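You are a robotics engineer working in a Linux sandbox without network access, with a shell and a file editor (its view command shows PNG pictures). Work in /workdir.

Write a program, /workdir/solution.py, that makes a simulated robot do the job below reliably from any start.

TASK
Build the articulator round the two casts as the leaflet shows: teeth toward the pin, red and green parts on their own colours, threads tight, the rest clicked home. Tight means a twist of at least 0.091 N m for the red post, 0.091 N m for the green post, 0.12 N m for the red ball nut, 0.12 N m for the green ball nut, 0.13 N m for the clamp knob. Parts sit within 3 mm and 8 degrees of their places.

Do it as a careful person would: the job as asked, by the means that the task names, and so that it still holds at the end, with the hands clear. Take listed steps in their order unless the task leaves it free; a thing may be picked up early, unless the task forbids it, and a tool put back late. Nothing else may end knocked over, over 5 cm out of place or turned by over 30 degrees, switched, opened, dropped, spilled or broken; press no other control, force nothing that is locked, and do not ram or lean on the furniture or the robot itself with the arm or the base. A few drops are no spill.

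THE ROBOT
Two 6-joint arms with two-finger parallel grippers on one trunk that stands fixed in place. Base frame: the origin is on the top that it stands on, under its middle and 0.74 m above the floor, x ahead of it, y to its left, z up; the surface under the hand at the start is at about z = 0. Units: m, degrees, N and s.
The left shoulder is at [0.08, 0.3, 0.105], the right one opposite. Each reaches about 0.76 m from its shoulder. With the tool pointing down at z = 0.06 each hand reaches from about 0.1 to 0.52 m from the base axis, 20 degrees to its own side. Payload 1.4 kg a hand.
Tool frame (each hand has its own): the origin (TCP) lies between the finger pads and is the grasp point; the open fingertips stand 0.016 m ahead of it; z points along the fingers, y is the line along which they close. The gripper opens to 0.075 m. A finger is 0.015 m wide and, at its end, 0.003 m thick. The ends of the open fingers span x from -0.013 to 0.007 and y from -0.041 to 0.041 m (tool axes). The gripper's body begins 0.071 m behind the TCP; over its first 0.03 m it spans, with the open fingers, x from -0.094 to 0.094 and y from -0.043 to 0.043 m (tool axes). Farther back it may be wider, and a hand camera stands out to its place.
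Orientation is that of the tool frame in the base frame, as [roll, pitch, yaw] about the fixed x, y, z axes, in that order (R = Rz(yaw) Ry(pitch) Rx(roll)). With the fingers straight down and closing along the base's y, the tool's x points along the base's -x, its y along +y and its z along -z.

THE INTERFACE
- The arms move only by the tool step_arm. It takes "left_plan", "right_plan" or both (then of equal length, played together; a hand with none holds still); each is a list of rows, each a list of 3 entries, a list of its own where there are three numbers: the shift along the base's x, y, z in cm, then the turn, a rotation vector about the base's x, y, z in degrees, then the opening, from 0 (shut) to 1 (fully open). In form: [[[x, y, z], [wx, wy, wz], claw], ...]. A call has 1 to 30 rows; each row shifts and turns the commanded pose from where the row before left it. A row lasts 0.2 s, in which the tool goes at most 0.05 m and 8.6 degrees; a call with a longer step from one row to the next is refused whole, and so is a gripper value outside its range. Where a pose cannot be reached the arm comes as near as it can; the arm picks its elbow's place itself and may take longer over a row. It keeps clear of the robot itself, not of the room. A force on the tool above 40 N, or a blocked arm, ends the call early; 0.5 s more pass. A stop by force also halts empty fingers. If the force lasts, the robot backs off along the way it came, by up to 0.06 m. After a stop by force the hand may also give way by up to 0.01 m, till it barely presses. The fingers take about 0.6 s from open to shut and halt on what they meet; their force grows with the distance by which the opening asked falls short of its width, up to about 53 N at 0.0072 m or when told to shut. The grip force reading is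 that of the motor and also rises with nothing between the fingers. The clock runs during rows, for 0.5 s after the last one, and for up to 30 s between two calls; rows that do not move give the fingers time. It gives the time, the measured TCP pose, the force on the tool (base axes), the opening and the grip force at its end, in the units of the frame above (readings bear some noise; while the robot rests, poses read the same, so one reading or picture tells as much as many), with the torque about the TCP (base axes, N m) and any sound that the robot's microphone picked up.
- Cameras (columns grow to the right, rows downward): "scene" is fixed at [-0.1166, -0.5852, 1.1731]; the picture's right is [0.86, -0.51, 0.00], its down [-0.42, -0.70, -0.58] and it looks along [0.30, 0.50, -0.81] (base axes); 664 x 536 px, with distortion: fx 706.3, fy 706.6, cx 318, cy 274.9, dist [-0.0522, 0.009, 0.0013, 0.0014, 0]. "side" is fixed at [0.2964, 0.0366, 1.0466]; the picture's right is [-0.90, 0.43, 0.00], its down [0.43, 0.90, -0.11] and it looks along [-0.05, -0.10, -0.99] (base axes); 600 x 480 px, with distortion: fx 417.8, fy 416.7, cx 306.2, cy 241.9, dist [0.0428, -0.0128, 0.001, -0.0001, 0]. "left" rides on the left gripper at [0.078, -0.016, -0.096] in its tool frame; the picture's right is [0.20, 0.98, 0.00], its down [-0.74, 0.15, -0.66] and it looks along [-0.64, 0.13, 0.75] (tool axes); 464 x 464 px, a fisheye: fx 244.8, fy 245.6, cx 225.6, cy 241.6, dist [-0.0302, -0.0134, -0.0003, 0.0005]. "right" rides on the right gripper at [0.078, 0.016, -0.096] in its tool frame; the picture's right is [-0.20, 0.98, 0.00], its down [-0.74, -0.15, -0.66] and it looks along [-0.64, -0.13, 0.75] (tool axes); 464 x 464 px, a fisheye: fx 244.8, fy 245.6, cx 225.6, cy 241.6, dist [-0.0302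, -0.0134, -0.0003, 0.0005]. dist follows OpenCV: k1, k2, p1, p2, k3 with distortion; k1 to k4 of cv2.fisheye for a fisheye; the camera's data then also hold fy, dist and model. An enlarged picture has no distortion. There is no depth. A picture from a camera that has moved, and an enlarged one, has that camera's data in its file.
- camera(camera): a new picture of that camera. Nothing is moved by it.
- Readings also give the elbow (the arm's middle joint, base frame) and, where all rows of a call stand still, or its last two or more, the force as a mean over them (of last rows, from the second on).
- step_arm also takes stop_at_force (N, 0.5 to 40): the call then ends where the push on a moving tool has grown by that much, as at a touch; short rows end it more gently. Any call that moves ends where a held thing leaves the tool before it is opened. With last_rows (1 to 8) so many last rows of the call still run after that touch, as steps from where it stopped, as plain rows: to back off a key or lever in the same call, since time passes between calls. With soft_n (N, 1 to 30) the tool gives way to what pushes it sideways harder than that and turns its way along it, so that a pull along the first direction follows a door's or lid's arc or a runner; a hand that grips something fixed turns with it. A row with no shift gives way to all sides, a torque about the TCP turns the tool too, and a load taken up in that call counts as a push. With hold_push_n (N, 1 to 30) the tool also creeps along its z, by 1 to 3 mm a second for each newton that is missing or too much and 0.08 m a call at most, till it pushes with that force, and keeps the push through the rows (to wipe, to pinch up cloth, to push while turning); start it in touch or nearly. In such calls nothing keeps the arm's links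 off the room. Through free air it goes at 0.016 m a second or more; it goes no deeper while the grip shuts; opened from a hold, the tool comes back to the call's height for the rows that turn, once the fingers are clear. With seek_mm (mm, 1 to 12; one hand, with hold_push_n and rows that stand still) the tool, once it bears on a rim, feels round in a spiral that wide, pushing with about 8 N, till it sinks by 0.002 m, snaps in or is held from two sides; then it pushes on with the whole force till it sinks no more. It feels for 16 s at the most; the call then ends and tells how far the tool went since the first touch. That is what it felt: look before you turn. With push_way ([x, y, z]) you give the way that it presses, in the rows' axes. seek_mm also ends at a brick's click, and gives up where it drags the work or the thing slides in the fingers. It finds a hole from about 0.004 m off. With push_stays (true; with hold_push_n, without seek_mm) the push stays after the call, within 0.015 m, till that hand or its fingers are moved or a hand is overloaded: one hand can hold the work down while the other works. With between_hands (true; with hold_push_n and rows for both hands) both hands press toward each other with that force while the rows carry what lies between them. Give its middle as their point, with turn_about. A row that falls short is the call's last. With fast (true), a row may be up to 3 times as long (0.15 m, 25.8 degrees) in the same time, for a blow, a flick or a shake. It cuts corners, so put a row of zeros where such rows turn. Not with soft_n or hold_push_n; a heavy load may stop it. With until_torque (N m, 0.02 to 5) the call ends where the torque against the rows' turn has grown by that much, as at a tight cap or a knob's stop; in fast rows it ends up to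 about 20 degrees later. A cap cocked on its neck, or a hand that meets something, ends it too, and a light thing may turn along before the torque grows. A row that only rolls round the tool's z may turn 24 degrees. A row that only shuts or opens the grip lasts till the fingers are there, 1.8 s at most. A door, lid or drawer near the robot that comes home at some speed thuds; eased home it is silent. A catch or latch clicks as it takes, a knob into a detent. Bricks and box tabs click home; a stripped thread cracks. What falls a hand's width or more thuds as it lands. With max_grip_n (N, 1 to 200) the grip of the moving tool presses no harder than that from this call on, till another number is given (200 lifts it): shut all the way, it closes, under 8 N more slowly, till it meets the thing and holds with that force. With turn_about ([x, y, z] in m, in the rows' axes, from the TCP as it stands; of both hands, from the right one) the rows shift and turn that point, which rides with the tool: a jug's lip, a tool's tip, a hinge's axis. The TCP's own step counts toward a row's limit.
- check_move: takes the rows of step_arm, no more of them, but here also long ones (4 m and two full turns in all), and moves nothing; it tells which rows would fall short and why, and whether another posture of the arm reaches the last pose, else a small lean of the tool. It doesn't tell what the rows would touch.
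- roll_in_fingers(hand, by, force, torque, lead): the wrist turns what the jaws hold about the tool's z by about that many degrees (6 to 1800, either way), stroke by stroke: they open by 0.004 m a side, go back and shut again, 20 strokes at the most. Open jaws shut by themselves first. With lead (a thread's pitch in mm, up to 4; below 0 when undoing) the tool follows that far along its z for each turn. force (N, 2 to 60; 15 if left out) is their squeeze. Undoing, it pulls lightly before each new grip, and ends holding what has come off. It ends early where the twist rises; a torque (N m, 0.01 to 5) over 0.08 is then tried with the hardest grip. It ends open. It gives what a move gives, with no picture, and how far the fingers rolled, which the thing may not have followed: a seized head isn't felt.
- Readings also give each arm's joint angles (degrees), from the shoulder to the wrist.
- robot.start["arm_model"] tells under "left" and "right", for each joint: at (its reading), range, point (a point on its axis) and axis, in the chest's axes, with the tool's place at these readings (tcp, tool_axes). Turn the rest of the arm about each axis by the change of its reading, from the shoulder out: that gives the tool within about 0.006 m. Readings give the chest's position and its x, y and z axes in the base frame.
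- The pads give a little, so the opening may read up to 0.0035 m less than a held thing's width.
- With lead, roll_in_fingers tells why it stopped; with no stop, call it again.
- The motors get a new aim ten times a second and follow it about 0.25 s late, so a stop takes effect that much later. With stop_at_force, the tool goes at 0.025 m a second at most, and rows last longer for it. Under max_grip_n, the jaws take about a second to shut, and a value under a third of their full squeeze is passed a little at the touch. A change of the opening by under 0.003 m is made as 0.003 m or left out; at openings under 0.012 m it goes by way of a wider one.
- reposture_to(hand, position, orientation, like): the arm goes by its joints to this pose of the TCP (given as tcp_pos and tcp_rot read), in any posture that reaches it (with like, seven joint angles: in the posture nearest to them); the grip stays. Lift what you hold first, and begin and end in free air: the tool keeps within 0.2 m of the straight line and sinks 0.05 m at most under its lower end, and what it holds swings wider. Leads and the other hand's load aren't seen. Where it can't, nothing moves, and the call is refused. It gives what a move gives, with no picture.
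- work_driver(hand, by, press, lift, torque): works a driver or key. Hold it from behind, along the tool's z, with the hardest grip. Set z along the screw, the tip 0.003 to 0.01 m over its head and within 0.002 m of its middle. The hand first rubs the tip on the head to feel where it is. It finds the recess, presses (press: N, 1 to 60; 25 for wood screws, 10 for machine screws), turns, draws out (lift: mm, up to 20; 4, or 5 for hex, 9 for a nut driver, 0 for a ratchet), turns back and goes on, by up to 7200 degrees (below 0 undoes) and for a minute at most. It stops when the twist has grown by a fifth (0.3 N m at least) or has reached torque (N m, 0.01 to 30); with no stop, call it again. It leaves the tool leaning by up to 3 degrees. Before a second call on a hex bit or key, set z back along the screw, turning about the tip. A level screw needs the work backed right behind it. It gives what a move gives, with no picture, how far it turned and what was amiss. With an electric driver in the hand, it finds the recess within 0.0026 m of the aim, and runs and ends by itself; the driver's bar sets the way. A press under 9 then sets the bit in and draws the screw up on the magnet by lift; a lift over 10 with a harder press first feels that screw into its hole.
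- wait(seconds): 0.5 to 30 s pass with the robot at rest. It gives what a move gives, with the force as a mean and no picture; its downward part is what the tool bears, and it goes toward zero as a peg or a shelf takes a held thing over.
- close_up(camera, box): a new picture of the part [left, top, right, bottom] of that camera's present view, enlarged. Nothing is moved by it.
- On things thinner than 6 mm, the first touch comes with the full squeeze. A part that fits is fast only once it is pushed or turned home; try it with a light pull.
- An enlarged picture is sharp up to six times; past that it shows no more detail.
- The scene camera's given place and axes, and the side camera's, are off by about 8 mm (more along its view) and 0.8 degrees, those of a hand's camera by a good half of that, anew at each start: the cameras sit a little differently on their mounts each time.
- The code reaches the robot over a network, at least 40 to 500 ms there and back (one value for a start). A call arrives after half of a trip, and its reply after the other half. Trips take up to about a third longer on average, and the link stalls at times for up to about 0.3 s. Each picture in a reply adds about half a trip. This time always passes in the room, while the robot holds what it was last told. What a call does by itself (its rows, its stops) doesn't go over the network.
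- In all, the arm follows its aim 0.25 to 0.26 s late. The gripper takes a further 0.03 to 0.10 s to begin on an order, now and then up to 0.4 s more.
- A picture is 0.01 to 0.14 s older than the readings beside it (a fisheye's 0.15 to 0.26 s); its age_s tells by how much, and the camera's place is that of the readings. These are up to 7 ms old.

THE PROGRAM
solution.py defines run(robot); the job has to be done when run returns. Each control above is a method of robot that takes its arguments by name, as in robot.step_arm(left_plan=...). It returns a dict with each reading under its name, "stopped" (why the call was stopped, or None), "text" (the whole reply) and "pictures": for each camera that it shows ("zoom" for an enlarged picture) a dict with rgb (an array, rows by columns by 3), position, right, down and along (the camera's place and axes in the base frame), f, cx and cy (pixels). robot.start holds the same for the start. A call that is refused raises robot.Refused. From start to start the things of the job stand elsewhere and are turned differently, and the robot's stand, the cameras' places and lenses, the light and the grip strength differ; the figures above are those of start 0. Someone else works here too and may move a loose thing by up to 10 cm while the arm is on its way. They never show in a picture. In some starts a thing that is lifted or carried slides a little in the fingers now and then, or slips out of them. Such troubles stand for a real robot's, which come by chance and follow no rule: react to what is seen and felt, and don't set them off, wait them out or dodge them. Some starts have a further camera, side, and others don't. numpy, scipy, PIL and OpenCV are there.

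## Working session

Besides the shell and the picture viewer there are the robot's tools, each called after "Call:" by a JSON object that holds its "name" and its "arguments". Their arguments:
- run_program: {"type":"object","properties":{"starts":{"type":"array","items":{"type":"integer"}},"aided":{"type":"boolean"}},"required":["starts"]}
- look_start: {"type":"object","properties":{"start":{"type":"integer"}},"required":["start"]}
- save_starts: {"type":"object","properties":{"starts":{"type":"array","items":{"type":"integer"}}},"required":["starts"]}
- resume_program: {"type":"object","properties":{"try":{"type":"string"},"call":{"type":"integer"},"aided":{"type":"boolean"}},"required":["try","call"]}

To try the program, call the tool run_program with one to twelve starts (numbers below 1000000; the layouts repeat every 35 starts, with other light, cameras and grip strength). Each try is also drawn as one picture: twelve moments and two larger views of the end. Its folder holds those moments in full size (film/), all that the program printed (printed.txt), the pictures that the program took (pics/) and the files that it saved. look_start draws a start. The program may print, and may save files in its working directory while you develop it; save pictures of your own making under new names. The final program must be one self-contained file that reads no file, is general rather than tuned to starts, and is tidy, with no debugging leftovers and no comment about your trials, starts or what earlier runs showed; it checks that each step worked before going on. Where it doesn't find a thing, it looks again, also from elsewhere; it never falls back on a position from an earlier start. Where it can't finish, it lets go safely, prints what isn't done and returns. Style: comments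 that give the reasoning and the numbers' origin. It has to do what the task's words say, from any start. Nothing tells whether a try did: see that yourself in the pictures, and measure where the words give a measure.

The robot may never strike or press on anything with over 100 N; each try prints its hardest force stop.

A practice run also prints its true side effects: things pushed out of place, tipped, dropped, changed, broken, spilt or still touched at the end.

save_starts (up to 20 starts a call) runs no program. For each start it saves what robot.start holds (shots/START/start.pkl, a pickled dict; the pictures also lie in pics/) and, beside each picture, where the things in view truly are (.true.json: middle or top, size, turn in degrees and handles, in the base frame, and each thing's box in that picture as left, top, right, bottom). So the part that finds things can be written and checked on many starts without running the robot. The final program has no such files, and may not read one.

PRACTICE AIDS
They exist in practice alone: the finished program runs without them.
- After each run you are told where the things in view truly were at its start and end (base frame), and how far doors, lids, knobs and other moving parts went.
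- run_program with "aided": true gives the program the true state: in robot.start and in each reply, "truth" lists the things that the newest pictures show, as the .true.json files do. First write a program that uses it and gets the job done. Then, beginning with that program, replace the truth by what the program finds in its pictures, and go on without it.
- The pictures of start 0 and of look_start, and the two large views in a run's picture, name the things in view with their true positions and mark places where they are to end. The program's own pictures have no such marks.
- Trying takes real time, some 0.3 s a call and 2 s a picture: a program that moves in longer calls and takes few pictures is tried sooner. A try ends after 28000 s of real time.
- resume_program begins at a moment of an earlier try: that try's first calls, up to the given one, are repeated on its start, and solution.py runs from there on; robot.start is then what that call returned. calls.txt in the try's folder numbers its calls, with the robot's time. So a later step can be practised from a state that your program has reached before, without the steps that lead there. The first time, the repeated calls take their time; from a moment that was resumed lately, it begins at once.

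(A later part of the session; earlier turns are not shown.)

Call:
{"name": "run_program", "arguments": {"starts": [36,40,43,55,63,69,100,86], "aided": true}}

```text
start 36: the program ran to its end; ended at 3058 s after 2223 calls; force stops 0; side effects: none; picture: runs/038_start36/film.png
truly, at the start (base frame, m): lower articulator frame middle [0.182, 0.037, 0.014], turned -154.0 degrees; black mounting plate middle [0.165, 0.193, 0.007], turned -86.0 degrees; yellow lower cast middle [0.341, 0.373, 0.017], turned -164.0 degrees; blue upper cast middle [0.215, -0.142, 0.021], turned -105.0 degrees; orange mounting plate middle [0.033, -0.125, 0.015], turned -180.0 degrees; cross bar middle [0.437, 0.007, 0.004], turned -90.0 degrees; upper articulator frame middle [0.346, 0.246, 0.01], turned -92.0 degrees; guide pin middle [0.365, -0.22, 0.061], turned -92.0 degrees; pin table middle [0.308, 0.046, 0.005], turned -176.0 degrees; red post middle [0.372, -0.052, 0.05], turned -92.0 degrees; green post middle [0.37, -0.094, 0.05], turned -92.0 degrees; red ball nut middle [0.298, 0.148, 0.009], turned -89.0 degrees; green ball nut middle [0.311, 0.096, 0.009], turned 97.0 degrees; clamp knob middle [0.174, 0.175, 0.016], turned -76.0 degrees; joint cap middle [0.251, -0.221, 0.006], turned 105.0 degrees; joint cap middle [0.134, -0.172, 0.006], turned 62.0 degrees
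truly, at the end (base frame, m): lower articulator frame middle [0.182, 0.037, 0.014], turned -153.0 degrees; black mounting plate middle [0.184, 0.033, 0.023], turned 26.0 degrees; yellow lower cast middle [0.183, 0.033, 0.041], turned -156.0 degrees; blue upper cast middle [0.184, 0.034, 0.077], turned -156.0 degrees; orange mounting plate middle [0.184, 0.033, 0.108], turned -158.0 degrees; cross bar middle [0.21, -0.017, 0.082], turned -153.0 degrees; upper articulator frame middle [0.183, 0.036, 0.111], turned -154.0 degrees; guide pin middle [0.156, 0.091, 0.078], turned -31.0 degrees; pin table middle [0.155, 0.09, 0.021], turned -152.0 degrees; red post middle [0.254, 0.005, 0.056], turned -71.0 degrees; green post middle [0.164, -0.04, 0.056], turned -173.0 degrees; red ball nut middle [0.254, 0.005, 0.098], turned 156.0 degrees; green ball nut middle [0.164, -0.04, 0.098], turned -28.0 degrees; clamp knob middle [0.184, 0.033, 0.121], turned 21.0 degrees; joint cap middle [0.164, -0.039, 0.119], turned 152.0 degrees; joint cap middle [0.254, 0.005, 0.119], turned 82.0 degrees
1666 pin table, attempt 1: the pin table is not where it was
1760 lower cast, attempt 1: the lower cast is not in the fingers
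1924 upper cast, attempt 1: the upper cast is not in the fingers

start 40: the program ran to its end; ended at 870 s after 621 calls; force stops 0; side effects: ar ball red is still touched; picture: runs/038_start40/film.png
truly, at the start (base frame, m): lower articulator frame middle [0.3, 0.13, 0.014], turned -90.0 degrees; black mounting plate middle [0.231, 0.249, 0.007], turned -72.0 degrees; yellow lower cast middle [0.176, 0.359, 0.017], turned -92.0 degrees; blue upper cast middle [0.292, -0.099, 0.021], turned -100.0 degrees; orange mounting plate middle [0.142, 0.004, 0.015], turned 80.0 degrees; cross bar middle [0.448, 0.137, 0.004], turned -113.0 degrees; upper articulator frame middle [0.372, 0.319, 0.01], turned -85.0 degrees; guide pin middle [0.411, -0.156, 0.061], turned -92.0 degrees; pin table middle [0.479, -0.21, 0.005], turned -36.0 degrees; red post middle [0.416, 0.012, 0.05], turned -92.0 degrees; green post middle [0.415, -0.03, 0.05], turned -92.0 degrees; red ball nut middle [0.445, 0.042, 0.009], turned -75.0 degrees; green ball nut middle [0.22, 0.017, 0.009], turned 100.0 degrees; clamp knob middle [0.109, -0.122, 0.007], turned 85.0 degrees; joint cap middle [0.49, -0.007, 0.006], turned -102.0 degrees; joint cap middle [0.418, 0.2, 0.006], turned 46.0 degrees
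truly, at the end (base frame, m): lower articulator frame middle [0.301, 0.131, 0.014], turned -90.0 degrees; black mounting plate middle [0.231, 0.249, 0.007], turned -72.0 degrees; yellow lower cast middle [0.176, 0.359, 0.017], turned -92.0 degrees; blue upper cast middle [0.292, -0.099, 0.021], turned -100.0 degrees; orange mounting plate middle [0.142, 0.004, 0.015], turned 80.0 degrees; cross bar middle [0.362, 0.131, 0.082], turned 89.0 degrees; upper articulator frame middle [0.372, 0.319, 0.01], turned -85.0 degrees; guide pin middle [0.411, -0.156, 0.061], turned -92.0 degrees; pin table middle [0.479, -0.21, 0.005], turned -36.0 degrees; red post middle [0.362, 0.18, 0.056], turned 11.0 degrees; green post middle [0.362, 0.08, 0.056], turned -83.0 degrees; red ball nut middle [0.364, 0.183, 0.126], turned -58.0 degrees; green ball nut middle [0.22, 0.017, 0.009], turned 100.0 degrees; clamp knob middle [0.109, -0.122, 0.007], turned 85.0 degrees; joint cap middle [0.49, -0.007, 0.006], turned -102.0 degrees; joint cap middle [0.418, 0.2, 0.006], turned 46.0 degrees
  r = _umath_linalg.det(a, signature=signature)
861 red ball nut, attempt 1: SVD did not converge
862 red ball nut, attempt 2: the arm does not reach
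863 red ball nut, attempt 3: the arm does not reach
864 red ball nut, attempt 4: the arm does not reach
865 red ball nut, attempt 5: the arm does not reach
866 red ball nut, attempt 6: the arm does not reach
FAIL red ball nut core.Setback: the red ball nut could not be fitted

start 43: the program ran to its end; ended at 2069 s after 1426 calls; force stops 0; side effects: none; picture: runs/038_start43/film.png
truly, at the start (base frame, m): lower articulator frame middle [0.281, 0.135, 0.014], turned -90.0 degrees; black mounting plate middle [0.079, 0.129, 0.007], turned -104.0 degrees; yellow lower cast middle [0.234, 0.336, 0.017], turned -5.0 degrees; blue upper cast middle [0.135, -0.136, 0.021], turned -22.0 degrees; orange mounting plate middle [0.219, 0.007, 0.015], turned -152.0 degrees; cross bar middle [0.452, 0.122, 0.004], turned -60.0 degrees; upper articulator frame middle [0.359, 0.298, 0.01], turned -178.0 degrees; guide pin middle [0.414, -0.154, 0.061], turned -90.0 degrees; pin table middle [0.471, 0.043, 0.005], turned -129.0 degrees; red post middle [0.414, 0.014, 0.05], turned -90.0 degrees; green post middle [0.414, -0.028, 0.05], turned -90.0 degrees; red ball nut middle [0.372, -0.112, 0.019], turned 123.0 degrees; green ball nut middle [0.311, -0.089, 0.009], turned 98.0 degrees; clamp knob middle [0.445, 0.15, 0.015], turned 23.0 degrees; joint cap middle [0.471, -0.149, 0.006], turned -100.0 degrees; joint cap middle [0.319, -0.017, 0.006], turned -55.0 degrees
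truly, at the end (base frame, m): lower articulator frame middle [0.282, 0.135, 0.014], turned -90.0 degrees; black mounting plate middle [0.286, 0.135, 0.023], turned 90.0 degrees; yellow lower cast middle [0.285, 0.135, 0.041], turned -90.0 degrees; blue upper cast middle [0.319, 0.155, 0.049], turned -91.0 degrees; orange mounting plate middle [0.219, 0.007, 0.015], turned -152.0 degrees; cross bar middle [0.342, 0.136, 0.082], turned -90.0 degrees; upper articulator frame middle [0.359, 0.298, 0.01], turned -178.0 degrees; guide pin middle [0.414, -0.154, 0.061], turned -90.0 degrees; pin table middle [0.223, 0.135, 0.021], turned 87.0 degrees; red post middle [0.343, 0.186, 0.056], turned 168.0 degrees; green post middle [0.343, 0.086, 0.056], turned 121.0 degrees; red ball nut middle [0.343, 0.186, 0.098], turned 66.0 degrees; green ball nut middle [0.343, 0.086, 0.098], turned -153.0 degrees; clamp knob middle [0.128, 0.007, 0.007], turned -124.0 degrees; joint cap middle [0.471, -0.149, 0.006], turned -100.0 degrees; joint cap middle [0.319, -0.017, 0.006], turned -55.0 degrees
2049 upper cast, attempt 1: the upper cast does not sit on its pegs
2068 upper cast, attempt 2: the arm was stopped
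2069 upper cast, attempt 3: there is no free way for the arm
2069 upper cast, attempt 4: the arm does not reach
2069 upper cast, attempt 5: the arm does not reach
2069 upper cast, attempt 6: the arm does not reach
FAIL upper cast core.Setback: the upper cast could not be fitted

start 55: the program ran to its end; ended at 3589 s after 2406 calls; force stops 0; side effects: none; picture: runs/038_start55/film.png
truly, at the start (base frame, m): lower articulator frame middle [0.218, -0.023, 0.014], turned -98.0 degrees; black mounting plate middle [0.148, 0.153, 0.007], turned 148.0 degrees; yellow lower cast middle [-0.014, 0.152, 0.017], turned -15.0 degrees; blue upper cast middle [0.24, -0.185, 0.021], turned 109.0 degrees; orange mounting plate middle [0.054, -0.137, 0.015], turned 156.0 degrees; cross bar middle [0.405, -0.06, 0.004], turned -12.0 degrees; upper articulator frame middle [0.337, 0.158, 0.01], turned -6.0 degrees; guide pin middle [0.364, -0.304, 0.061], turned -90.0 degrees; pin table middle [0.393, -0.031, 0.005], turned -119.0 degrees; red post middle [0.364, -0.136, 0.05], turned -90.0 degrees; green post middle [0.364, -0.178, 0.05], turned -90.0 degrees; red ball nut middle [0.459, -0.264, 0.009], turned 139.0 degrees; green ball nut middle [0.436, -0.171, 0.009], turned -177.0 degrees; clamp knob middle [0.151, -0.251, 0.007], turned 129.0 degrees; joint cap middle [0.238, -0.259, 0.006], turned 161.0 degrees; joint cap middle [0.406, -0.101, 0.006], turned 59.0 degrees
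truly, at the end (base frame, m): lower articulator frame middle [0.219, -0.023, 0.014], turned -98.0 degrees; black mounting plate middle [0.223, -0.023, 0.023], turned 81.0 degrees; yellow lower cast middle [0.223, -0.023, 0.041], turned -99.0 degrees; blue upper cast middle [0.223, -0.022, 0.077], turned -99.0 degrees; orange mounting plate middle [0.224, -0.022, 0.108], turned -98.0 degrees; cross bar middle [0.279, -0.031, 0.082], turned 81.0 degrees; upper articulator frame middle [0.221, -0.023, 0.111], turned -98.0 degrees; guide pin middle [0.16, -0.014, 0.078], turned -16.0 degrees; pin table middle [0.16, -0.014, 0.021], turned 7.0 degrees; red post middle [0.286, 0.018, 0.056], turned -68.0 degrees; green post middle [0.272, -0.081, 0.056], turned -171.0 degrees; red ball nut middle [0.286, 0.018, 0.098], turned 139.0 degrees; green ball nut middle [0.272, -0.081, 0.098], turned -72.0 degrees; clamp knob middle [0.224, -0.022, 0.121], turned -59.0 degrees; joint cap middle [0.272, -0.081, 0.119], turned 117.0 degrees; joint cap middle [0.286, 0.018, 0.119], turned -69.0 degrees
3135 support pin, attempt 1: the support pin is not where it was

start 63: the program ran to its end; ended at 843 s after 677 calls; force stops 0; side effects: none; picture: runs/038_start63/film.png
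truly, at the start (base frame, m): lower articulator frame middle [0.3, 0.03, 0.014], turned -90.0 degrees; black mounting plate middle [0.112, 0.104, 0.007], turned 166.0 degrees; yellow lower cast middle [0.172, 0.261, 0.017], turned 21.0 degrees; blue upper cast middle [0.159, -0.215, 0.021], turned -145.0 degrees; orange mounting plate middle [0.171, -0.074, 0.015], turned 49.0 degrees; cross bar middle [0.482, -0.174, 0.004], turned 90.0 degrees; upper articulator frame middle [0.375, 0.215, 0.01], turned -98.0 degrees; guide pin middle [0.417, -0.243, 0.061], turned -89.0 degrees; pin table middle [0.204, 0.129, 0.005], turned 46.0 degrees; red post middle [0.416, -0.076, 0.05], turned -89.0 degrees; green post middle [0.416, -0.118, 0.05], turned -89.0 degrees; red ball nut middle [0.509, -0.274, 0.009], turned 104.0 degrees; green ball nut middle [0.47, -0.2, 0.012], turned -100.0 degrees; clamp knob middle [0.426, -0.017, 0.007], turned 44.0 degrees; joint cap middle [0.247, -0.208, 0.006], turned 126.0 degrees; joint cap middle [0.354, -0.08, 0.016], turned 37.0 degrees
truly, at the end (base frame, m): lower articulator frame middle [0.301, 0.03, 0.014], turned -90.0 degrees; black mounting plate middle [0.112, 0.104, 0.007], turned 166.0 degrees; yellow lower cast middle [0.172, 0.261, 0.017], turned 21.0 degrees; blue upper cast middle [0.159, -0.215, 0.021], turned -145.0 degrees; orange mounting plate middle [0.171, -0.074, 0.015], turned 49.0 degrees; cross bar middle [0.482, -0.174, 0.004], turned 90.0 degrees; upper articulator frame middle [0.375, 0.215, 0.01], turned -98.0 degrees; guide pin middle [0.416, -0.243, 0.061], turned -89.0 degrees; pin table middle [0.204, 0.129, 0.005], turned 46.0 degrees; red post middle [0.362, 0.08, 0.056], turned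 69.0 degrees; green post middle [0.362, -0.02, 0.056], turned -97.0 degrees; red ball nut middle [0.509, -0.274, 0.009], turned 104.0 degrees; green ball nut middle [0.47, -0.2, 0.012], turned -100.0 degrees; clamp knob middle [0.426, -0.017, 0.007], turned 44.0 degrees; joint cap middle [0.247, -0.208, 0.006], turned 126.0 degrees; joint cap middle [0.353, -0.08, 0.016], turned 37.0 degrees
721 cross bar, attempt 1: no hand can take the cross bar
748 cross bar, attempt 2: no hand can take the cross bar
775 cross bar, attempt 3: no hand can take the cross bar
786 cross bar, attempt 4: no hand can take the cross bar
812 cross bar, attempt 5: no hand can take the cross bar
838 cross bar, attempt 6: no hand can take the cross bar
FAIL cross bar core.Setback: the cross bar could not be fitted

start 69: the program ran to its end; ended at 3860 s after 2828 calls; force stops 0; side effects: none; picture: runs/038_start69/film.png
truly, at the start (base frame, m): lower articulator frame middle [0.258, 0.022, 0.014], turned -91.0 degrees; black mounting plate middle [0.139, 0.085, 0.007], turned 96.0 degrees; yellow lower cast middle [0.256, 0.229, 0.017], turned -10.0 degrees; blue upper cast middle [0.074, -0.126, 0.021], turned 131.0 degrees; orange mounting plate middle [0.27, -0.105, 0.015], turned 40.0 degrees; cross bar middle [0.419, 0.034, 0.004], turned 35.0 degrees; upper articulator frame middle [0.403, 0.2, 0.01], turned -90.0 degrees; guide pin middle [0.418, -0.262, 0.061], turned -87.0 degrees; pin table middle [0.583, -0.227, 0.005], turned -80.0 degrees; red post middle [0.417, -0.092, 0.05], turned -90.0 degrees; green post middle [0.417, -0.134, 0.05], turned -90.0 degrees; red ball nut middle [0.293, -0.281, 0.009], turned -95.0 degrees; green ball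 nut middle [0.469, -0.215, 0.009], turned 23.0 degrees; clamp knob middle [0.47, -0.067, 0.007], turned -12.0 degrees; joint cap middle [0.412, -0.231, 0.016], turned -94.0 degrees; joint cap middle [0.352, -0.087, 0.016], turned -151.0 degrees
truly, at the end (base frame, m): lower articulator frame middle [0.259, 0.022, 0.014], turned -91.0 degrees; black mounting plate middle [0.264, 0.022, 0.023], turned -91.0 degrees; yellow lower cast middle [0.264, 0.022, 0.041], turned -91.0 degrees; blue upper cast middle [0.264, 0.022, 0.077], turned -92.0 degrees; orange mounting plate middle [0.265, 0.022, 0.108], turned -92.0 degrees; cross bar middle [0.32, 0.021, 0.082], turned 89.0 degrees; upper articulator frame middle [0.262, 0.022, 0.111], turned -91.0 degrees; guide pin middle [0.2, 0.024, 0.078], turned -1.0 degrees; pin table middle [0.2, 0.023, 0.021], turned -93.0 degrees; red post middle [0.321, 0.071, 0.056], turned 81.0 degrees; green post middle [0.319, -0.029, 0.056], turned 150.0 degrees; red ball nut middle [0.321, 0.071, 0.098], turned 88.0 degrees; green ball nut middle [0.319, -0.029, 0.098], turned -90.0 degrees; clamp knob middle [0.264, 0.022, 0.121], turned 173.0 degrees; joint cap middle [0.319, -0.029, 0.119], turned -148.0 degrees; joint cap middle [0.321, 0.071, 0.119], turned 101.0 degrees
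2387 clamp knob, attempt 1: the clamp knob is not in the fingers
2408 clamp knob, attempt 2: the clamp knob is not where it was
2430 clamp knob, attempt 3: the clamp knob is not where it was
2718 clamp knob, attempt 4: the clamp knob does not go on
2742 clamp knob, attempt 5: the clamp knob has not stayed where it was put
3805 joint cap, attempt 1: the joint cap does not go on

start 100: the program ran to its end; ended at 3046 s after 2415 calls; force stops 0; side effects: none; picture: runs/038_start100/film.png
truly, at the start (base frame, m): lower articulator frame middle [0.303, 0.222, 0.014], turned -87.0 degrees; black mounting plate middle [0.23, 0.431, 0.007], turned -69.0 degrees; yellow lower cast middle [0.143, 0.442, 0.017], turned -80.0 degrees; blue upper cast middle [0.095, 0.091, 0.021], turned 154.0 degrees; orange mounting plate middle [0.18, 0.138, 0.015], turned 2.0 degrees; cross bar middle [0.449, 0.28, 0.004], turned 106.0 degrees; upper articulator frame middle [0.397, 0.445, 0.01], turned -90.0 degrees; guide pin middle [0.396, -0.062, 0.061], turned -91.0 degrees; pin table middle [0.569, -0.029, 0.005], turned 59.0 degrees; red post middle [0.399, 0.106, 0.05], turned -91.0 degrees; green post middle [0.398, 0.064, 0.05], turned -91.0 degrees; red ball nut middle [0.285, 0.074, 0.009], turned 129.0 degrees; green ball nut middle [0.461, 0.024, 0.009], turned 107.0 degrees; clamp knob middle [0.173, -0.003, 0.007], turned -145.0 degrees; joint cap middle [0.488, 0.091, 0.006], turned -135.0 degrees; joint cap middle [0.141, 0.199, 0.006], turned 43.0 degrees
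truly, at the end (base frame, m): lower articulator frame middle [0.304, 0.222, 0.014], turned -87.0 degrees; black mounting plate middle [0.309, 0.223, 0.023], turned -88.0 degrees; yellow lower cast middle [0.309, 0.223, 0.041], turned -88.0 degrees; blue upper cast middle [0.309, 0.223, 0.077], turned -90.0 degrees; orange mounting plate middle [0.309, 0.223, 0.108], turned -90.0 degrees; cross bar middle [0.365, 0.226, 0.082], turned 92.0 degrees; upper articulator frame middle [0.307, 0.223, 0.111], turned -88.0 degrees; guide pin middle [0.245, 0.221, 0.078], turned -67.0 degrees; pin table middle [0.245, 0.22, 0.021], turned 78.0 degrees; red post middle [0.363, 0.275, 0.056], turned -53.0 degrees; green post middle [0.367, 0.175, 0.056], turned 142.0 degrees; red ball nut middle [0.363, 0.275, 0.098], turned 96.0 degrees; green ball nut middle [0.367, 0.175, 0.098], turned -135.0 degrees; clamp knob middle [0.309, 0.223, 0.121], turned -131.0 degrees; joint cap middle [0.367, 0.175, 0.119], turned 101.0 degrees; joint cap middle [0.363, 0.275, 0.119], turned -176.0 degrees
2586 joint cap, attempt 1: the joint cap is not where it was
2626 joint cap, attempt 2: no hand can take the joint cap
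2945 joint cap, attempt 1: the joint cap is not where it was

start 86: the program ran to its end; ended at 3128 s after 2410 calls; force stops 0; side effects: none; picture: runs/038_start86/film.png
truly, at the start (base frame, m): lower articulator frame middle [0.259, 0.14, 0.014], turned -91.0 degrees; black mounting plate middle [0.3, 0.022, 0.007], turned -104.0 degrees; yellow lower cast middle [0.154, 0.301, 0.017], turned -98.0 degrees; blue upper cast middle [0.302, -0.107, 0.021], turned -88.0 degrees; orange mounting plate middle [0.1, -0.035, 0.015], turned -116.0 degrees; cross bar middle [0.426, 0.164, 0.004], turned 35.0 degrees; upper articulator frame middle [0.403, 0.3, 0.01], turned -90.0 degrees; guide pin middle [0.414, -0.154, 0.061], turned -90.0 degrees; pin table middle [0.218, -0.054, 0.005], turned 104.0 degrees; red post middle [0.414, 0.014, 0.05], turned -90.0 degrees; green post middle [0.414, -0.028, 0.05], turned -90.0 degrees; red ball nut middle [0.466, -0.108, 0.009], turned -12.0 degrees; green ball nut middle [0.214, -0.181, 0.009], turned -87.0 degrees; clamp knob middle [0.317, -0.034, 0.007], turned 82.0 degrees; joint cap middle [0.539, -0.198, 0.006], turned 43.0 degrees; joint cap middle [0.481, -0.016, 0.006], turned -100.0 degrees
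truly, at the end (base frame, m): lower articulator frame middle [0.26, 0.141, 0.014], turned -92.0 degrees; black mounting plate middle [0.265, 0.141, 0.023], turned -92.0 degrees; yellow lower cast middle [0.264, 0.141, 0.041], turned -93.0 degrees; blue upper cast middle [0.264, 0.141, 0.077], turned -93.0 degrees; orange mounting plate middle [0.264, 0.141, 0.108], turned -95.0 degrees; cross bar middle [0.32, 0.139, 0.082], turned -92.0 degrees; upper articulator frame middle [0.262, 0.141, 0.111], turned -92.0 degrees; guide pin middle [0.2, 0.143, 0.078], turned -44.0 degrees; pin table middle [0.201, 0.142, 0.021], turned -175.0 degrees; red post middle [0.322, 0.189, 0.056], turned 38.0 degrees; green post middle [0.319, 0.089, 0.056], turned -84.0 degrees; red ball nut middle [0.322, 0.189, 0.098], turned 91.0 degrees; green ball nut middle [0.319, 0.089, 0.098], turned -133.0 degrees; clamp knob middle [0.264, 0.141, 0.121], turned 56.0 degrees; joint cap middle [0.319, 0.089, 0.119], turned 26.0 degrees; joint cap middle [0.323, 0.189, 0.119], turned -81.0 degrees
1604 black plate, attempt 1: the black plate is not in the fingers
1753 pin table, attempt 1: the pin table is not in the fingers
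2984 joint cap, attempt 1: the joint cap is not where it was
```

```bash
cd /workdir; ps aux | grep -E "free|python" | head; wc -l src/*; grep -n -A25 "BUG" runs/038_start40/log.txt | head -80
```

```text
root         6  0.0  0.0      0     0 ?        I<   Dec30   0:00 [kworker/R-kvfree_rcu_reclaim]
root        38  0.0  0.0      0     0 ?        I<   Dec30   0:00 [kworker/R-bpf_arena_free]
root     17187  0.0  0.0      0     0 ?        I    03:45   0:00 [kworker/0:2-events_freezable]
agent    17376  0.0  0.0   4320  2596 ?        S    03:49   0:00 grep -E free|python
    22 src/00_head.py
    71 src/10_geom.py
    91 src/20_kin.py
    75 src/22_hand.py
   165 src/30_shape.py
   157 src/32_parts.py
   172 src/36_belief.py
   119 src/38_kit.py
   313 src/40_view.py
    59 src/44_camera.py
   235 src/50_arm.py
   144 src/60_find.py
   122 src/62_room.py
   239 src/64_bench.py
   322 src/66_plan.py
   173 src/70_hands.py
   290 src/74_fit.py
   225 src/80_job.py
  2994 total
351: 861.0 BUG Traceback (most recent call last):
352-  File "/workdir/dev/core.py", line 2967, in persist
353-    return self.install(part)
354-           ~~~~~~~~~~~~^^^^^^
355-  File "/workdir/dev/har.py", line 48, in g
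356-    try: r=f(*a,**k)
357-           ~^^^^^^^^
358-  File "/workdir/dev/core.py", line 2925, in install
359-    cameras = self.mate(self.move, part)
360-  File "/workdir/dev/har.py", line 48, in g
361-    try: r=f(*a,**k)
362-           ~^^^^^^^^
363-  File "/workdir/dev/core.py", line 2602, in mate
364-    self.descend(arm, goal(part.travel + 0.012))
365-    ~~~~~~~~~~~~^^^^^^^^^^^^^^^^^^^^^^^^^^^^^^^^
366-  File "/workdir/dev/core.py", line 2356, in descend
367-    self.go(arm, arm.line_to(T), speed=0.008)
368-                 ~~~~~~~~~~~^^^
369-  File "/workdir/dev/core.py", line 1418, in line_to
370-    step = difference(T, start)
371-  File "/workdir/dev/core.py", line 72, in difference
372-    return np.r_[A[:3, 3] - B[:3, 3], rotvec(A[:3, :3] @ B[:3, :3].T)]
373-                                      ~~~~~~^^^^^^^^^^^^^^^^^^^^^^^^^
374-  File "/workdir/dev/core.py", line 42, in rotvec
375-    return Rotation.from_matrix(matrix[:3, :3]).as_rotvec()
376-           ~~~~~~~~~~~~~~~~~~~~^^^^^^^^^^^^^^^^
```

```bash
cd /workdir; cat src/20_kin* src/50_arm*
```

```text
# ======================================================================================
# Arm geometry, worked out from the joint axes in robot.start["arm_model"]. The left arm is the
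# mirror image of the right one, so its joints 1, 5 and 6 are counted the other way round here.
# ======================================================================================

SIDES = ("left", "right")
ARM_BASE = {"left": np.array([0.06, 0.3, 0.105]), "right": np.array([0.06, -0.3, 0.105])}
SHOULDER_OUT, UPPER_ARM, FOREARM, WRIST = 0.02, 0.264, 0.25224, 0.074
FOREARM_KINK = 13.76 * DEG
TCP_FROM_WRIST = np.array([0.044, 0.0, 0.1663])        # the fingers stand beside the roll axis
JOINT_LOW = np.array([-148, -88, 2, -88, -88, -118]) * DEG
JOINT_HIGH = np.array([148, 118, 175, 88, 88, 118]) * DEG
TOOL_DOWN = np.diag([-1.0, 1.0, -1.0])


def link_frames(side, q):
    """Poses of the upper arm, forearm, wrist link, wrist centre and tool, also for a stack of q."""
    q1, q2, q3, q4, q5, q6 = np.moveaxis(q, -1, 0)[..., None]
    turn = rot(Z * q1)
    place = ARM_BASE[side] + SHOULDER_OUT * turn[..., 0]
    frames = []
    for lean, length in ((q2, UPPER_ARM), (q2 + q3 - FOREARM_KINK, FOREARM), (q2 + q3 + q4, WRIST)):
        axes = turn @ rot(Y * lean)
        frames.append(pose(place, axes))
        place = place + axes[..., 2] * length
    axes = axes @ rot(X * q5)
    frames.append(pose(place, axes))
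    axes = axes @ rot(Z * q6)
    return frames + [pose(place + axes @ TCP_FROM_WRIST, axes)]


def forward(side, q):
    return link_frames(side, q)[-1]


def jacobian(side, q):
    """Shift and turn of the TCP for a turn of each joint."""
    upper, fore, wrist, centre, tool = link_frames(side, q)
    points = np.array([ARM_BASE[side]] + [T[:3, 3] for T in (upper, fore, wrist, centre, centre)])
    axes = np.array([Z, upper[:3, 1], upper[:3, 1], upper[:3, 1], centre[:3, 0], centre[:3, 2]])
    return np.vstack([np.cross(axes, tool[:3, 3] - points).T, axes.T])


def inverse(side, T):
    """Joint angles (elbow up) for one tool pose or a stack of them; NaN beyond the arm's length."""
    R = T[..., :3, :3]
    w = T[..., :3, 3] - R @ TCP_FROM_WRIST - ARM_BASE[side]
    q1 = np.arctan2(w[..., 1], w[..., 0])
    c, s = np.cos(q1)[..., None], np.sin(q1)[..., None]
    out, across = c * R[..., 0, :] + s * R[..., 1, :], c * R[..., 1, :] - s * R[..., 0, :]
    lean = np.arctan2(out[..., 2], R[..., 2, 2]) % (2 * math.pi)
    r = np.hypot(w[..., 0], w[..., 1]) - SHOULDER_OUT - WRIST * np.sin(lean)
    h = w[..., 2] - WRIST * np.cos(lean)
    with np.errstate(invalid="ignore"):
        bend = np.arccos((r * r + h * h - UPPER_ARM ** 2 - FOREARM ** 2) / (2 * UPPER_ARM * FOREARM))
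    q2 = np.arctan2(r, h) - np.arctan2(FOREARM * np.sin(bend), UPPER_ARM + FOREARM * np.cos(bend))
    q3 = bend + FOREARM_KINK
    return np.stack([q1, q2, q3, lean - q2 - q3, -np.arcsin(np.clip(across[..., 2], -1, 1)),
                     np.arctan2(across[..., 0], across[..., 1])], -1)


def wrist_room(q):
    """Within 0.04 m of the axis of joint 1, a small step of the wrist swings the whole arm round."""
    leans = np.cumsum(q[..., 1:4], -1) - (0, FOREARM_KINK, 0)
    return SHOULDER_OUT + np.sin(leans) @ (UPPER_ARM, FOREARM, WRIST) - 0.04


def joint_room(q):
    """How far the tightest joint is from its end; negative for a pose out of reach."""
    return np.nan_to_num(np.minimum(np.minimum(q - JOINT_LOW, JOINT_HIGH - q).min(-1), 4 * wrist_room(q)), nan=-1.0)


def inverse_leaning(side, T):
    """As inverse(), but the tool leans outward where the wrist cannot bend so far, as happens high up."""
    for _ in range(5):
        q = inverse(side, T)
        excess = np.nan_to_num(np.maximum(q[..., 3:4] - 82 * DEG, 0), nan=10 * DEG)
        axis = np.cross(unit((T[..., :3, 3] - ARM_BASE[side]) * (1, 1, 0)), Z)
        T = pose(T[..., :3, 3], rot(axis * 0.7 * excess) @ T[..., :3, :3])
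    return inverse(side, T)


def weight_torques(q):
    """What the arm's weight asks of joints 2 to 4 (N m). The masses (1.4, 1.0 and 1.45 kg) are guesses
    from the links' sizes; only their ratios matter."""
    upper, fore, hand = np.sin([q[1], q[1] + q[2] - FOREARM_KINK, q[1] + q[2] + q[3]])
    fourth = 1.45 * 0.09 * hand
    third = fourth + (0.13 + 1.45 * FOREARM) * fore
    return 9.81 * np.array([third + (1.4 * 0.13 + 2.45 * UPPER_ARM) * upper, third, fourth])



# ======================================================================================
# Moving an arm. Joint angles are true ones, as believed, unless they are called readings.
# ======================================================================================

FULL_OPENING = 0.075
# Fitted to the logged aims, readings and forces of many moves: the stiffness of the joints (N m per
# radian), how far a sliding joint trails its aim (give or take 0.2 degrees), and how much farther
# joints 2 to 4 do for each N m that they bear.
STIFFNESS = np.array([80, 80, 80, 10, 10, 10])
LAG = np.array([0.53, 0.38, 0.5, 0.72, 0.88, 0.82]) * DEG
LAG_UNDER_LOAD = np.array([0.125, 0.125, 0.45]) * DEG
CLOSE_ENOUGH = np.array([0.06, 0.1, 0.1, 0.07, 0.08, 0.2]) * DEG       # about the readings' noise


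def read_pose(reply, side):
    return pose(reply[side + "_tcp_pos"], Rotation.from_euler("xyz", reply[side + "_tcp_rot"], degrees=True).as_matrix())


def row_for(step, opening):
    return [(step[:3] * 100).tolist(), (step[3:] / DEG).tolist(), float(opening / FULL_OPENING)]


def drawn_up(q, lean, wrist):
    """The same bearing with the forearm rising a little, so that the hand is 0.2 m or more up."""
    return np.array([q[0], lean * DEG, (69 - lean) * DEG, wrist * DEG, 0, q[5]])


def joint_line(*stations, step=2 * DEG):
    return np.vstack([stations[0]] + [np.linspace(a, b, 2 + int(np.abs(b - a).max() / step))[1:]
                                      for a, b in zip(stations, stations[1:])])


class Arm:
    def __init__(self, robot, belief, side):
        self.robot, self.belief, self.side = robot, belief, side
        self.aim = read_pose(robot.start, side)         # the commanded pose, which the rows count from
        self.wrist = Wrist(side, inverse(side, self.aim))
        belief.add(self.wrist, Wrist.SPREAD)
        self.camera = Camera(robot, belief, side, self.wrist)
        self.fingers = [Body(finger(way), np.eye(4), self.wrist) for way in (-1, 1)]
        self.opening, self.load, self.held_width, self.clicks = FULL_OPENING, None, 0.0, 0
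        self.partner = None
        self.extra_lags = np.zeros((2, 6))              # learned, for joints that turn backward and forward
        self.shunned = []                               # postures in which something has gone wrong
        # Turned to its own side and drawn up, it is out of the other's way and of the fixed cameras'.
        self.parking = np.array([95 if side == "left" else -95, 6, 63, 80, 0, 0]) * DEG
        self.note(robot.start)

    def note(self, reply):
        self.reply, self.width = reply, reply[self.side + "_gripper_width"]
        self.force, self.torque = (np.array(reply[self.side + name]) for name in ("_wrist_force", "_torque"))
        heard = set(re.findall("snap|click|pop", reply.get("text", "")))
        self.clicks += bool(heard - {"pop"}) - ("pop" in heard)         # a push fit pops as it comes out
        self.belief.move_arm(self.wrist, inverse(self.side, read_pose(reply, self.side)))
        for body, way in zip(self.fingers, (-1, 1)):
            body.value = pose(Y * way * self.width / 2)

    def spheres(self, q):
        """Its bulk in a posture, without the thin blades of the fingers."""
        fingers = finger_spheres(self.width)
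        hand = np.vstack([fingers[fingers[:, 3] > 0.012], hand_spheres(self.side)])
        return np.vstack([placed(forward(self.side, q), hand), link_spheres(self.side, q)])

    def own_ends(self):
        """The fingers and what they carry, in tool axes."""
        spheres = finger_spheres(max(self.width, self.opening))
        return spheres if self.load is None else np.vstack([spheres, placed(self.load.value, self.load.shape.spheres)])

    def ends(self, q):
        return placed(forward(self.side, q), self.own_ends())

    def from_shunned(self, q):
        """How far each of a stack of postures is from the shunned ones. The roll matters least."""
        weights = (1, 1, 1, 0.7, 0.7, 0.4)
        return cdist(q * weights, np.array(self.shunned) * weights).min(1) if self.shunned else np.full(len(q), math.pi)

    def reading_for(self, q):
        return q - self.wrist.error(q - self.wrist.error(q))

    def room(self, q):
        """As joint_room(), for the readings that go with these angles."""
        return joint_room(q - self.wrist.value[:6])

    def send(self, aims, **options):
        """Plays one row for each of the joint aims. Tells whether all of them were carried out."""
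        if np.isnan(aims).any():
            raise Setback("the arm does not reach")
        rows, longest = [], 3 if options.get("fast") else 1
        for q in aims:
            T = forward(self.side, np.clip(q, JOINT_LOW, JOINT_HIGH))
            step = difference(T, self.aim)
            count = 1 + int(max(np.linalg.norm(step[:3]) / 0.048, np.linalg.norm(step[3:]) / (8.4 * DEG)) / longest)
            rows += [row_for(step / count, self.opening)] * count
            self.aim = T
        for first in range(0, len(rows), 30):
            self.note(self.robot.step_arm(**{self.side + "_plan": rows[first:first + 30]}, **options))
            self.partner.note(self.reply)               # an arm at rest creeps, by some millimetres a minute
            if self.reply["stopped"] or "out of reach" in self.reply["text"]:
                self.regain_aim()
                return False
        return True

    def would_pass(self, postures, opening):
        """Whether the robot would let the arm come down through these postures."""
        way = [*joint_line(self.wrist.q, drawn_up(postures[0], -10, 60), postures[0], step=30 * DEG)[1:-1], *postures]
        aims = [self.aim] + [forward(self.side, self.reading_for(q)) for q in way]
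        rows = [row_for(difference(after, before), opening) for before, after in zip(aims, aims[1:])]
        try:
            short = re.search(r"short: row (\d+, )*(\d+)", self.robot.check_move(**{self.side + "_plan": rows})["text"])
        except self.robot.Refused:
            return False
        return not short or int(short[2]) <= len(rows) - len(postures)

    def regain_aim(self):
        """After a call that ended early the commanded pose is known only if the reply tells of it."""
        reply, self.aim = self.reply, read_pose(self.reply, self.side)
        if "now the measured one" not in reply["text"]:
            try:
                self.note(self.robot.reposture_to(hand=self.side, position=reply[self.side + "_tcp_pos"],
                                                  orientation=reply[self.side + "_tcp_rot"],
                                                  like=reply[self.side + "_joint angles"]))
            except self.robot.Refused:
                pass

    def lead(self):
        return inverse(self.side, self.aim) - self.wrist.reading

    def lag(self, way, q=None):
        """How far the aim must be ahead for the joints to slide in the ways given by signs."""
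        lag = LAG + np.where(way > 0, self.extra_lags[1], self.extra_lags[0])
        lag[1:4] += LAG_UNDER_LOAD * np.abs(weight_torques(self.wrist.reading if q is None else q))
        return way * lag

    def resting_lead(self):
        """The lead that is farthest from making any joint slide."""
        return (self.lag(np.ones(6)) + self.lag(-np.ones(6))) / 2

    def learn_lags(self, turned):
        """Friction differs with the start, the posture and the load. In free air a joint that has just
        turned shows its lag, and one that has not shows how large that is at least."""
        for row, way in enumerate((-1, 1)):
            excess = way * (self.lead() - self.lag(np.full(6, way)))
            self.extra_lags[row] += np.where(turned * way > 0.2 * DEG, 0.6 * excess, np.maximum(excess, 0))
        self.extra_lags = self.extra_lags.clip(-1.2 * LAG, 1.5 * LAG)

    def follow(self, path, speed=0.045, push=None, **options):
        """Moves along a dense joint path, speed metres a row at most and gently at both ends. With push,
        a point and a force, the hand is in touch with something."""
        readings = np.array([self.wrist.reading] + [self.reading_for(q) for q in path[1:]])
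        readings[1:, 3] = np.minimum(readings[1:, 3], 85.5 * DEG)       # at its very end joint 4 falls short
        poses = forward(self.side, readings)
        steps = np.array([difference(b, a) for a, b in zip(poses, poses[1:])])
        # The longest turn of a row, 8.6 degrees, counts as much as its longest shift, 0.05 m.
        lengths = np.maximum(np.linalg.norm(steps[:, :3], axis=1), np.linalg.norm(steps[:, 3:], axis=1) / 3.1) + 1e-9
        gone = np.cumsum(lengths) - lengths / 2
        rows = np.r_[0, np.cumsum(lengths / np.minimum(speed, 0.004 + 0.7 * np.minimum(gone, lengths.sum() - gone)))]
        times = np.linspace(0, rows[-1], 2 + int(rows[-1]))
        readings = np.stack([np.interp(times, rows, column) for column in readings.T], 1)
        aims, way, run = [], np.zeros(6), np.zeros(6)
        for before, after in zip(readings, readings[1:]):
            way = np.where(np.abs(after - before) > 0.02 * DEG, np.sign(after - before), way)
            run = np.maximum(run * way, 0) * way + after - before
            aims.append(after + self.lag(way, after) + (self.bias_for(*push, after + self.wrist.error(after)) if push else 0))
        done = self.send(aims + aims[-1:], **options)
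        if done and not push:
            self.learn_lags(run + self.wrist.reading - readings[-1])
        return done

    def line_to(self, T):
        """The joint path that takes the tool straight to T, leaning it only where it must."""
        start = self.wrist.T
        step = difference(T, start)
        count = 2 + int(max(np.linalg.norm(step[:3]) / (3 * MM), np.linalg.norm(step[3:]) / (2 * DEG)))
        poses = np.array([nudged(start, step * share) for share in np.linspace(0, 1, count)])
        path = inverse(self.side, poses)
        if self.room(path[1:]).min() < 0:
            path = np.where(self.room(path)[:, None] < 0, inverse_leaning(self.side, poses), path)
        if np.isnan(path).any():
            raise Setback("the arm does not reach")
        return path

    def point_jacobian(self, point, q=None):
        q = self.wrist.q if q is None else q
        matrix = jacobian(self.side, q)
        matrix[:3] += np.cross(matrix[3:].T, point - forward(self.side, q)[:3, 3]).T
        return matrix

    def fine_turns(self, point, shift, turn):
        """The turns of four joints that shift a point of the hand and turn it about the vertical. Joint 2
        makes the last way down; the others are the wrist's, which run smoothly, unless it leans far."""
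        matrix, options = self.point_jacobian(point)[[0, 1, 2, 5]], []
        for joints, price in (([1, 3, 4, 5], 1), ([1, 2, 4, 5], 3), ([0, 1, 3, 5], 3), ([0, 1, 2, 5], 5)):
            solver = np.linalg.pinv(matrix[:, joints])
            turns = np.zeros(6)
            turns[joints] = solver @ np.r_[shift, turn]
            options.append((price * np.linalg.norm(solver[:, :3]), turns))
        return min(options, key=lambda option: option[0])[1]

    def bias_for(self, point, force, q=None):
        """How far the aim must lie beyond the joints for a point of the hand to exert a force."""
        return self.point_jacobian(point, q)[:3].T @ force / STIFFNESS

    def creep(self, turns):
        """Turns joints by small angles, watching the readings; the others are left at rest."""
        goal, way = self.wrist.reading + turns, np.sign(turns)
        for _ in range(4):
            before = self.wrist.reading
            way *= (goal - before) * way > CLOSE_ENOUGH
            if not way.any():
                break
            self.send([np.where(way, goal + self.lag(way), before + self.resting_lead())] * 2)
            self.learn_lags(self.wrist.reading - before)
        self.relax()

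    def sink(self, angle, bias=0.0):
        """Lowers the hand by joint 2 alone, so that friction holds the others where they were set."""
        second = np.eye(6)[1]
        start = self.wrist.reading + np.where(second, self.lag(second * np.sign(angle)), self.resting_lead())
        aims = [start + second * angle * share for share in np.linspace(0, 1, 3 + int(abs(angle) / (0.5 * DEG)))[1:]]
        return self.send(aims + [aims[-1] + bias / 2, aims[-1] + bias])

    def relax(self):
        self.send([self.wrist.reading + self.resting_lead()])

    def ease_off(self):
        """Takes a push away gently, so that the hand does not spring."""
        rest = self.resting_lead()
        self.send([self.wrist.reading + rest + (self.lead() - rest) * share for share in (0.7, 0.4, 0.1, -0.1)])
        self.relax()

    def set_grip(self, opening, **options):
        self.opening = float(opening)
        return self.send([inverse(self.side, self.aim)], **options)
```

```bash
cd /workdir; sed -n 330,400p runs/038_start40/log.txt | cut -c1-220
```

```text
 816.6 CHECKPOINT 04 call 585 cpu 67
 816.6 ===== red ball nut
 816.6  plan red ball nut right final=True tilt 44>45 take[-0.0 1.1 5.4] q[ 32  47  67  49 -42 -66]>[ 42  61  38  70 -44 107] 0.9s
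 833.1  travel = right p[450.3 38.7 52.7] F[-9.9 -4.5 -1.6] Mz-0.09 w27.3
 833.1  see#146 ri red ball nut 0.77 su0.5 d[-4.3 -0.3 -2.9] 0.9 
 833.1  pick red ball nut
 837.0    see#147 ri red ball nut 0.66 su0.5 d[-1.2 0.9 -2.0] 0.2 
 842.9    creep = [0.0 0.0 0.0 -0.7 -0.4 0.2]
 842.9    see#148 ri red ball nut 0.65 su0.5 d[1.6 -0.2 0.4] 0.2 
 846.4    creep = [0.0 0.0 0.0 -0.2 -0.4 0.3]
 846.4    see#149 ri red ball nut 0.64 su0.2 d[0.4 -0.2 -0.2] 0.1 
 846.4   close_in = J2 0.75 rest [0.2 0.2 0.1] tilt 1.0 p[446.4 41.3 25.7] F[-3.7 -1.5 -1.2] Mz0.01 w27.3
 848.8   creep = [0.0 0.8 0.0 0.0 0.0 0.0]
 849.9   set_grip = w16.5 F53
 851.9   see#150 ri red ball nut 0.60 su0.4 d[-1.0 0.7 -0.6] 0.5 
 851.9  mate red ball nut
 858.9   travel = right p[366.6 174.2 135.1] F[-6.3 -6.4 -0.9] Mz0.02 w16.5
 858.9   see#151 ri red ball nut 0.65 su0.2 d[0.2 0.2 -0.2] 0.2 
 858.9    see#152 ri lower frame 0.75 su0.6 d[-2.1 3.2 -0.5] 0.9 
 858.9   see_articulator = right True yaw -90.0
 861.0 SETBACK red ball nut, attempt 1: SVD did not converge
 861.0 BUG Traceback (most recent call last):
  File "/workdir/dev/core.py", line 2967, in persist
    return self.install(part)
           ~~~~~~~~~~~~^^^^^^
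  File "/workdir/dev/har.py", line 48, in g
    try: r=f(*a,**k)
           ~^^^^^^^^
  File "/workdir/dev/core.py", line 2925, in install
    cameras = self.mate(self.move, part)
  File "/workdir/dev/har.py", line 48, in g
    try: r=f(*a,**k)
           ~^^^^^^^^
  File "/workdir/dev/core.py", line 2602, in mate
    self.descend(arm, goal(part.travel + 0.012))
    ~~~~~~~~~~~~^^^^^^^^^^^^^^^^^^^^^^^^^^^^^^^^
  File "/workdir/dev/core.py", line 2356, in descend
    self.go(arm, arm.line_to(T), speed=0.008)
                 ~~~~~~~~~~~^^^
  File "/workdir/dev/core.py", line 1418, in line_to
    step = difference(T, start)
  File "/workdir/dev/core.py", line 72, in difference
    return np.r_[A[:3, 3] - B[:3, 3], rotvec(A[:3, :3] @ B[:3, :3].T)]
                                      ~~~~~~^^^^^^^^^^^^^^^^^^^^^^^^^
  File "/workdir/dev/core.py", line 42, in rotvec
    return Rotation.from_matrix(matrix[:3, :3]).as_rotvec()
           ~~~~~~~~~~~~~~~~~~~~^^^^^^^^^^^^^^^^
  File "scipy/spatial/transform/_rotation.pyx", line 1159, in scipy.spatial.transform._rotation.Rotation.from_matrix
    u, s, vh = gufunc(a, signature=signature)
               ~~~~~~^^^^^^^^^^^^^^^^^^^^^^^^
    raise LinAlgError("SVD did not converge")
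numpy.linalg.LinAlgError: SVD did not converge

 861.0 clear_hands 
 862.0 SETBACK red ball nut, attempt 2: the arm does not reach
 862.0 clear_hands 
 862.9 SETBACK red ball nut, attempt 3: the arm does not reach
 862.9 clear_hands 
 863.8 SETBACK red ball nut, attempt 4: the arm does not reach
 863.8 clear_hands 
 864.7 SETBACK red ball nut, attempt 5: the arm does not reach
 864.7 clear_hands 
 865.6 SETBACK red ball nut, attempt 6: the arm does not reach
 865.6 CHECKPOINT fail call 617 cpu 69
 865.6 FAIL Traceback (most recent call last):
  File "/workdir/dev/har.py", line 149, in run_parts
    job.persist(p)
    ~~~~~~~~~~~^^^
  File "/workdir/dev/core.py", line 2974, in persist
```

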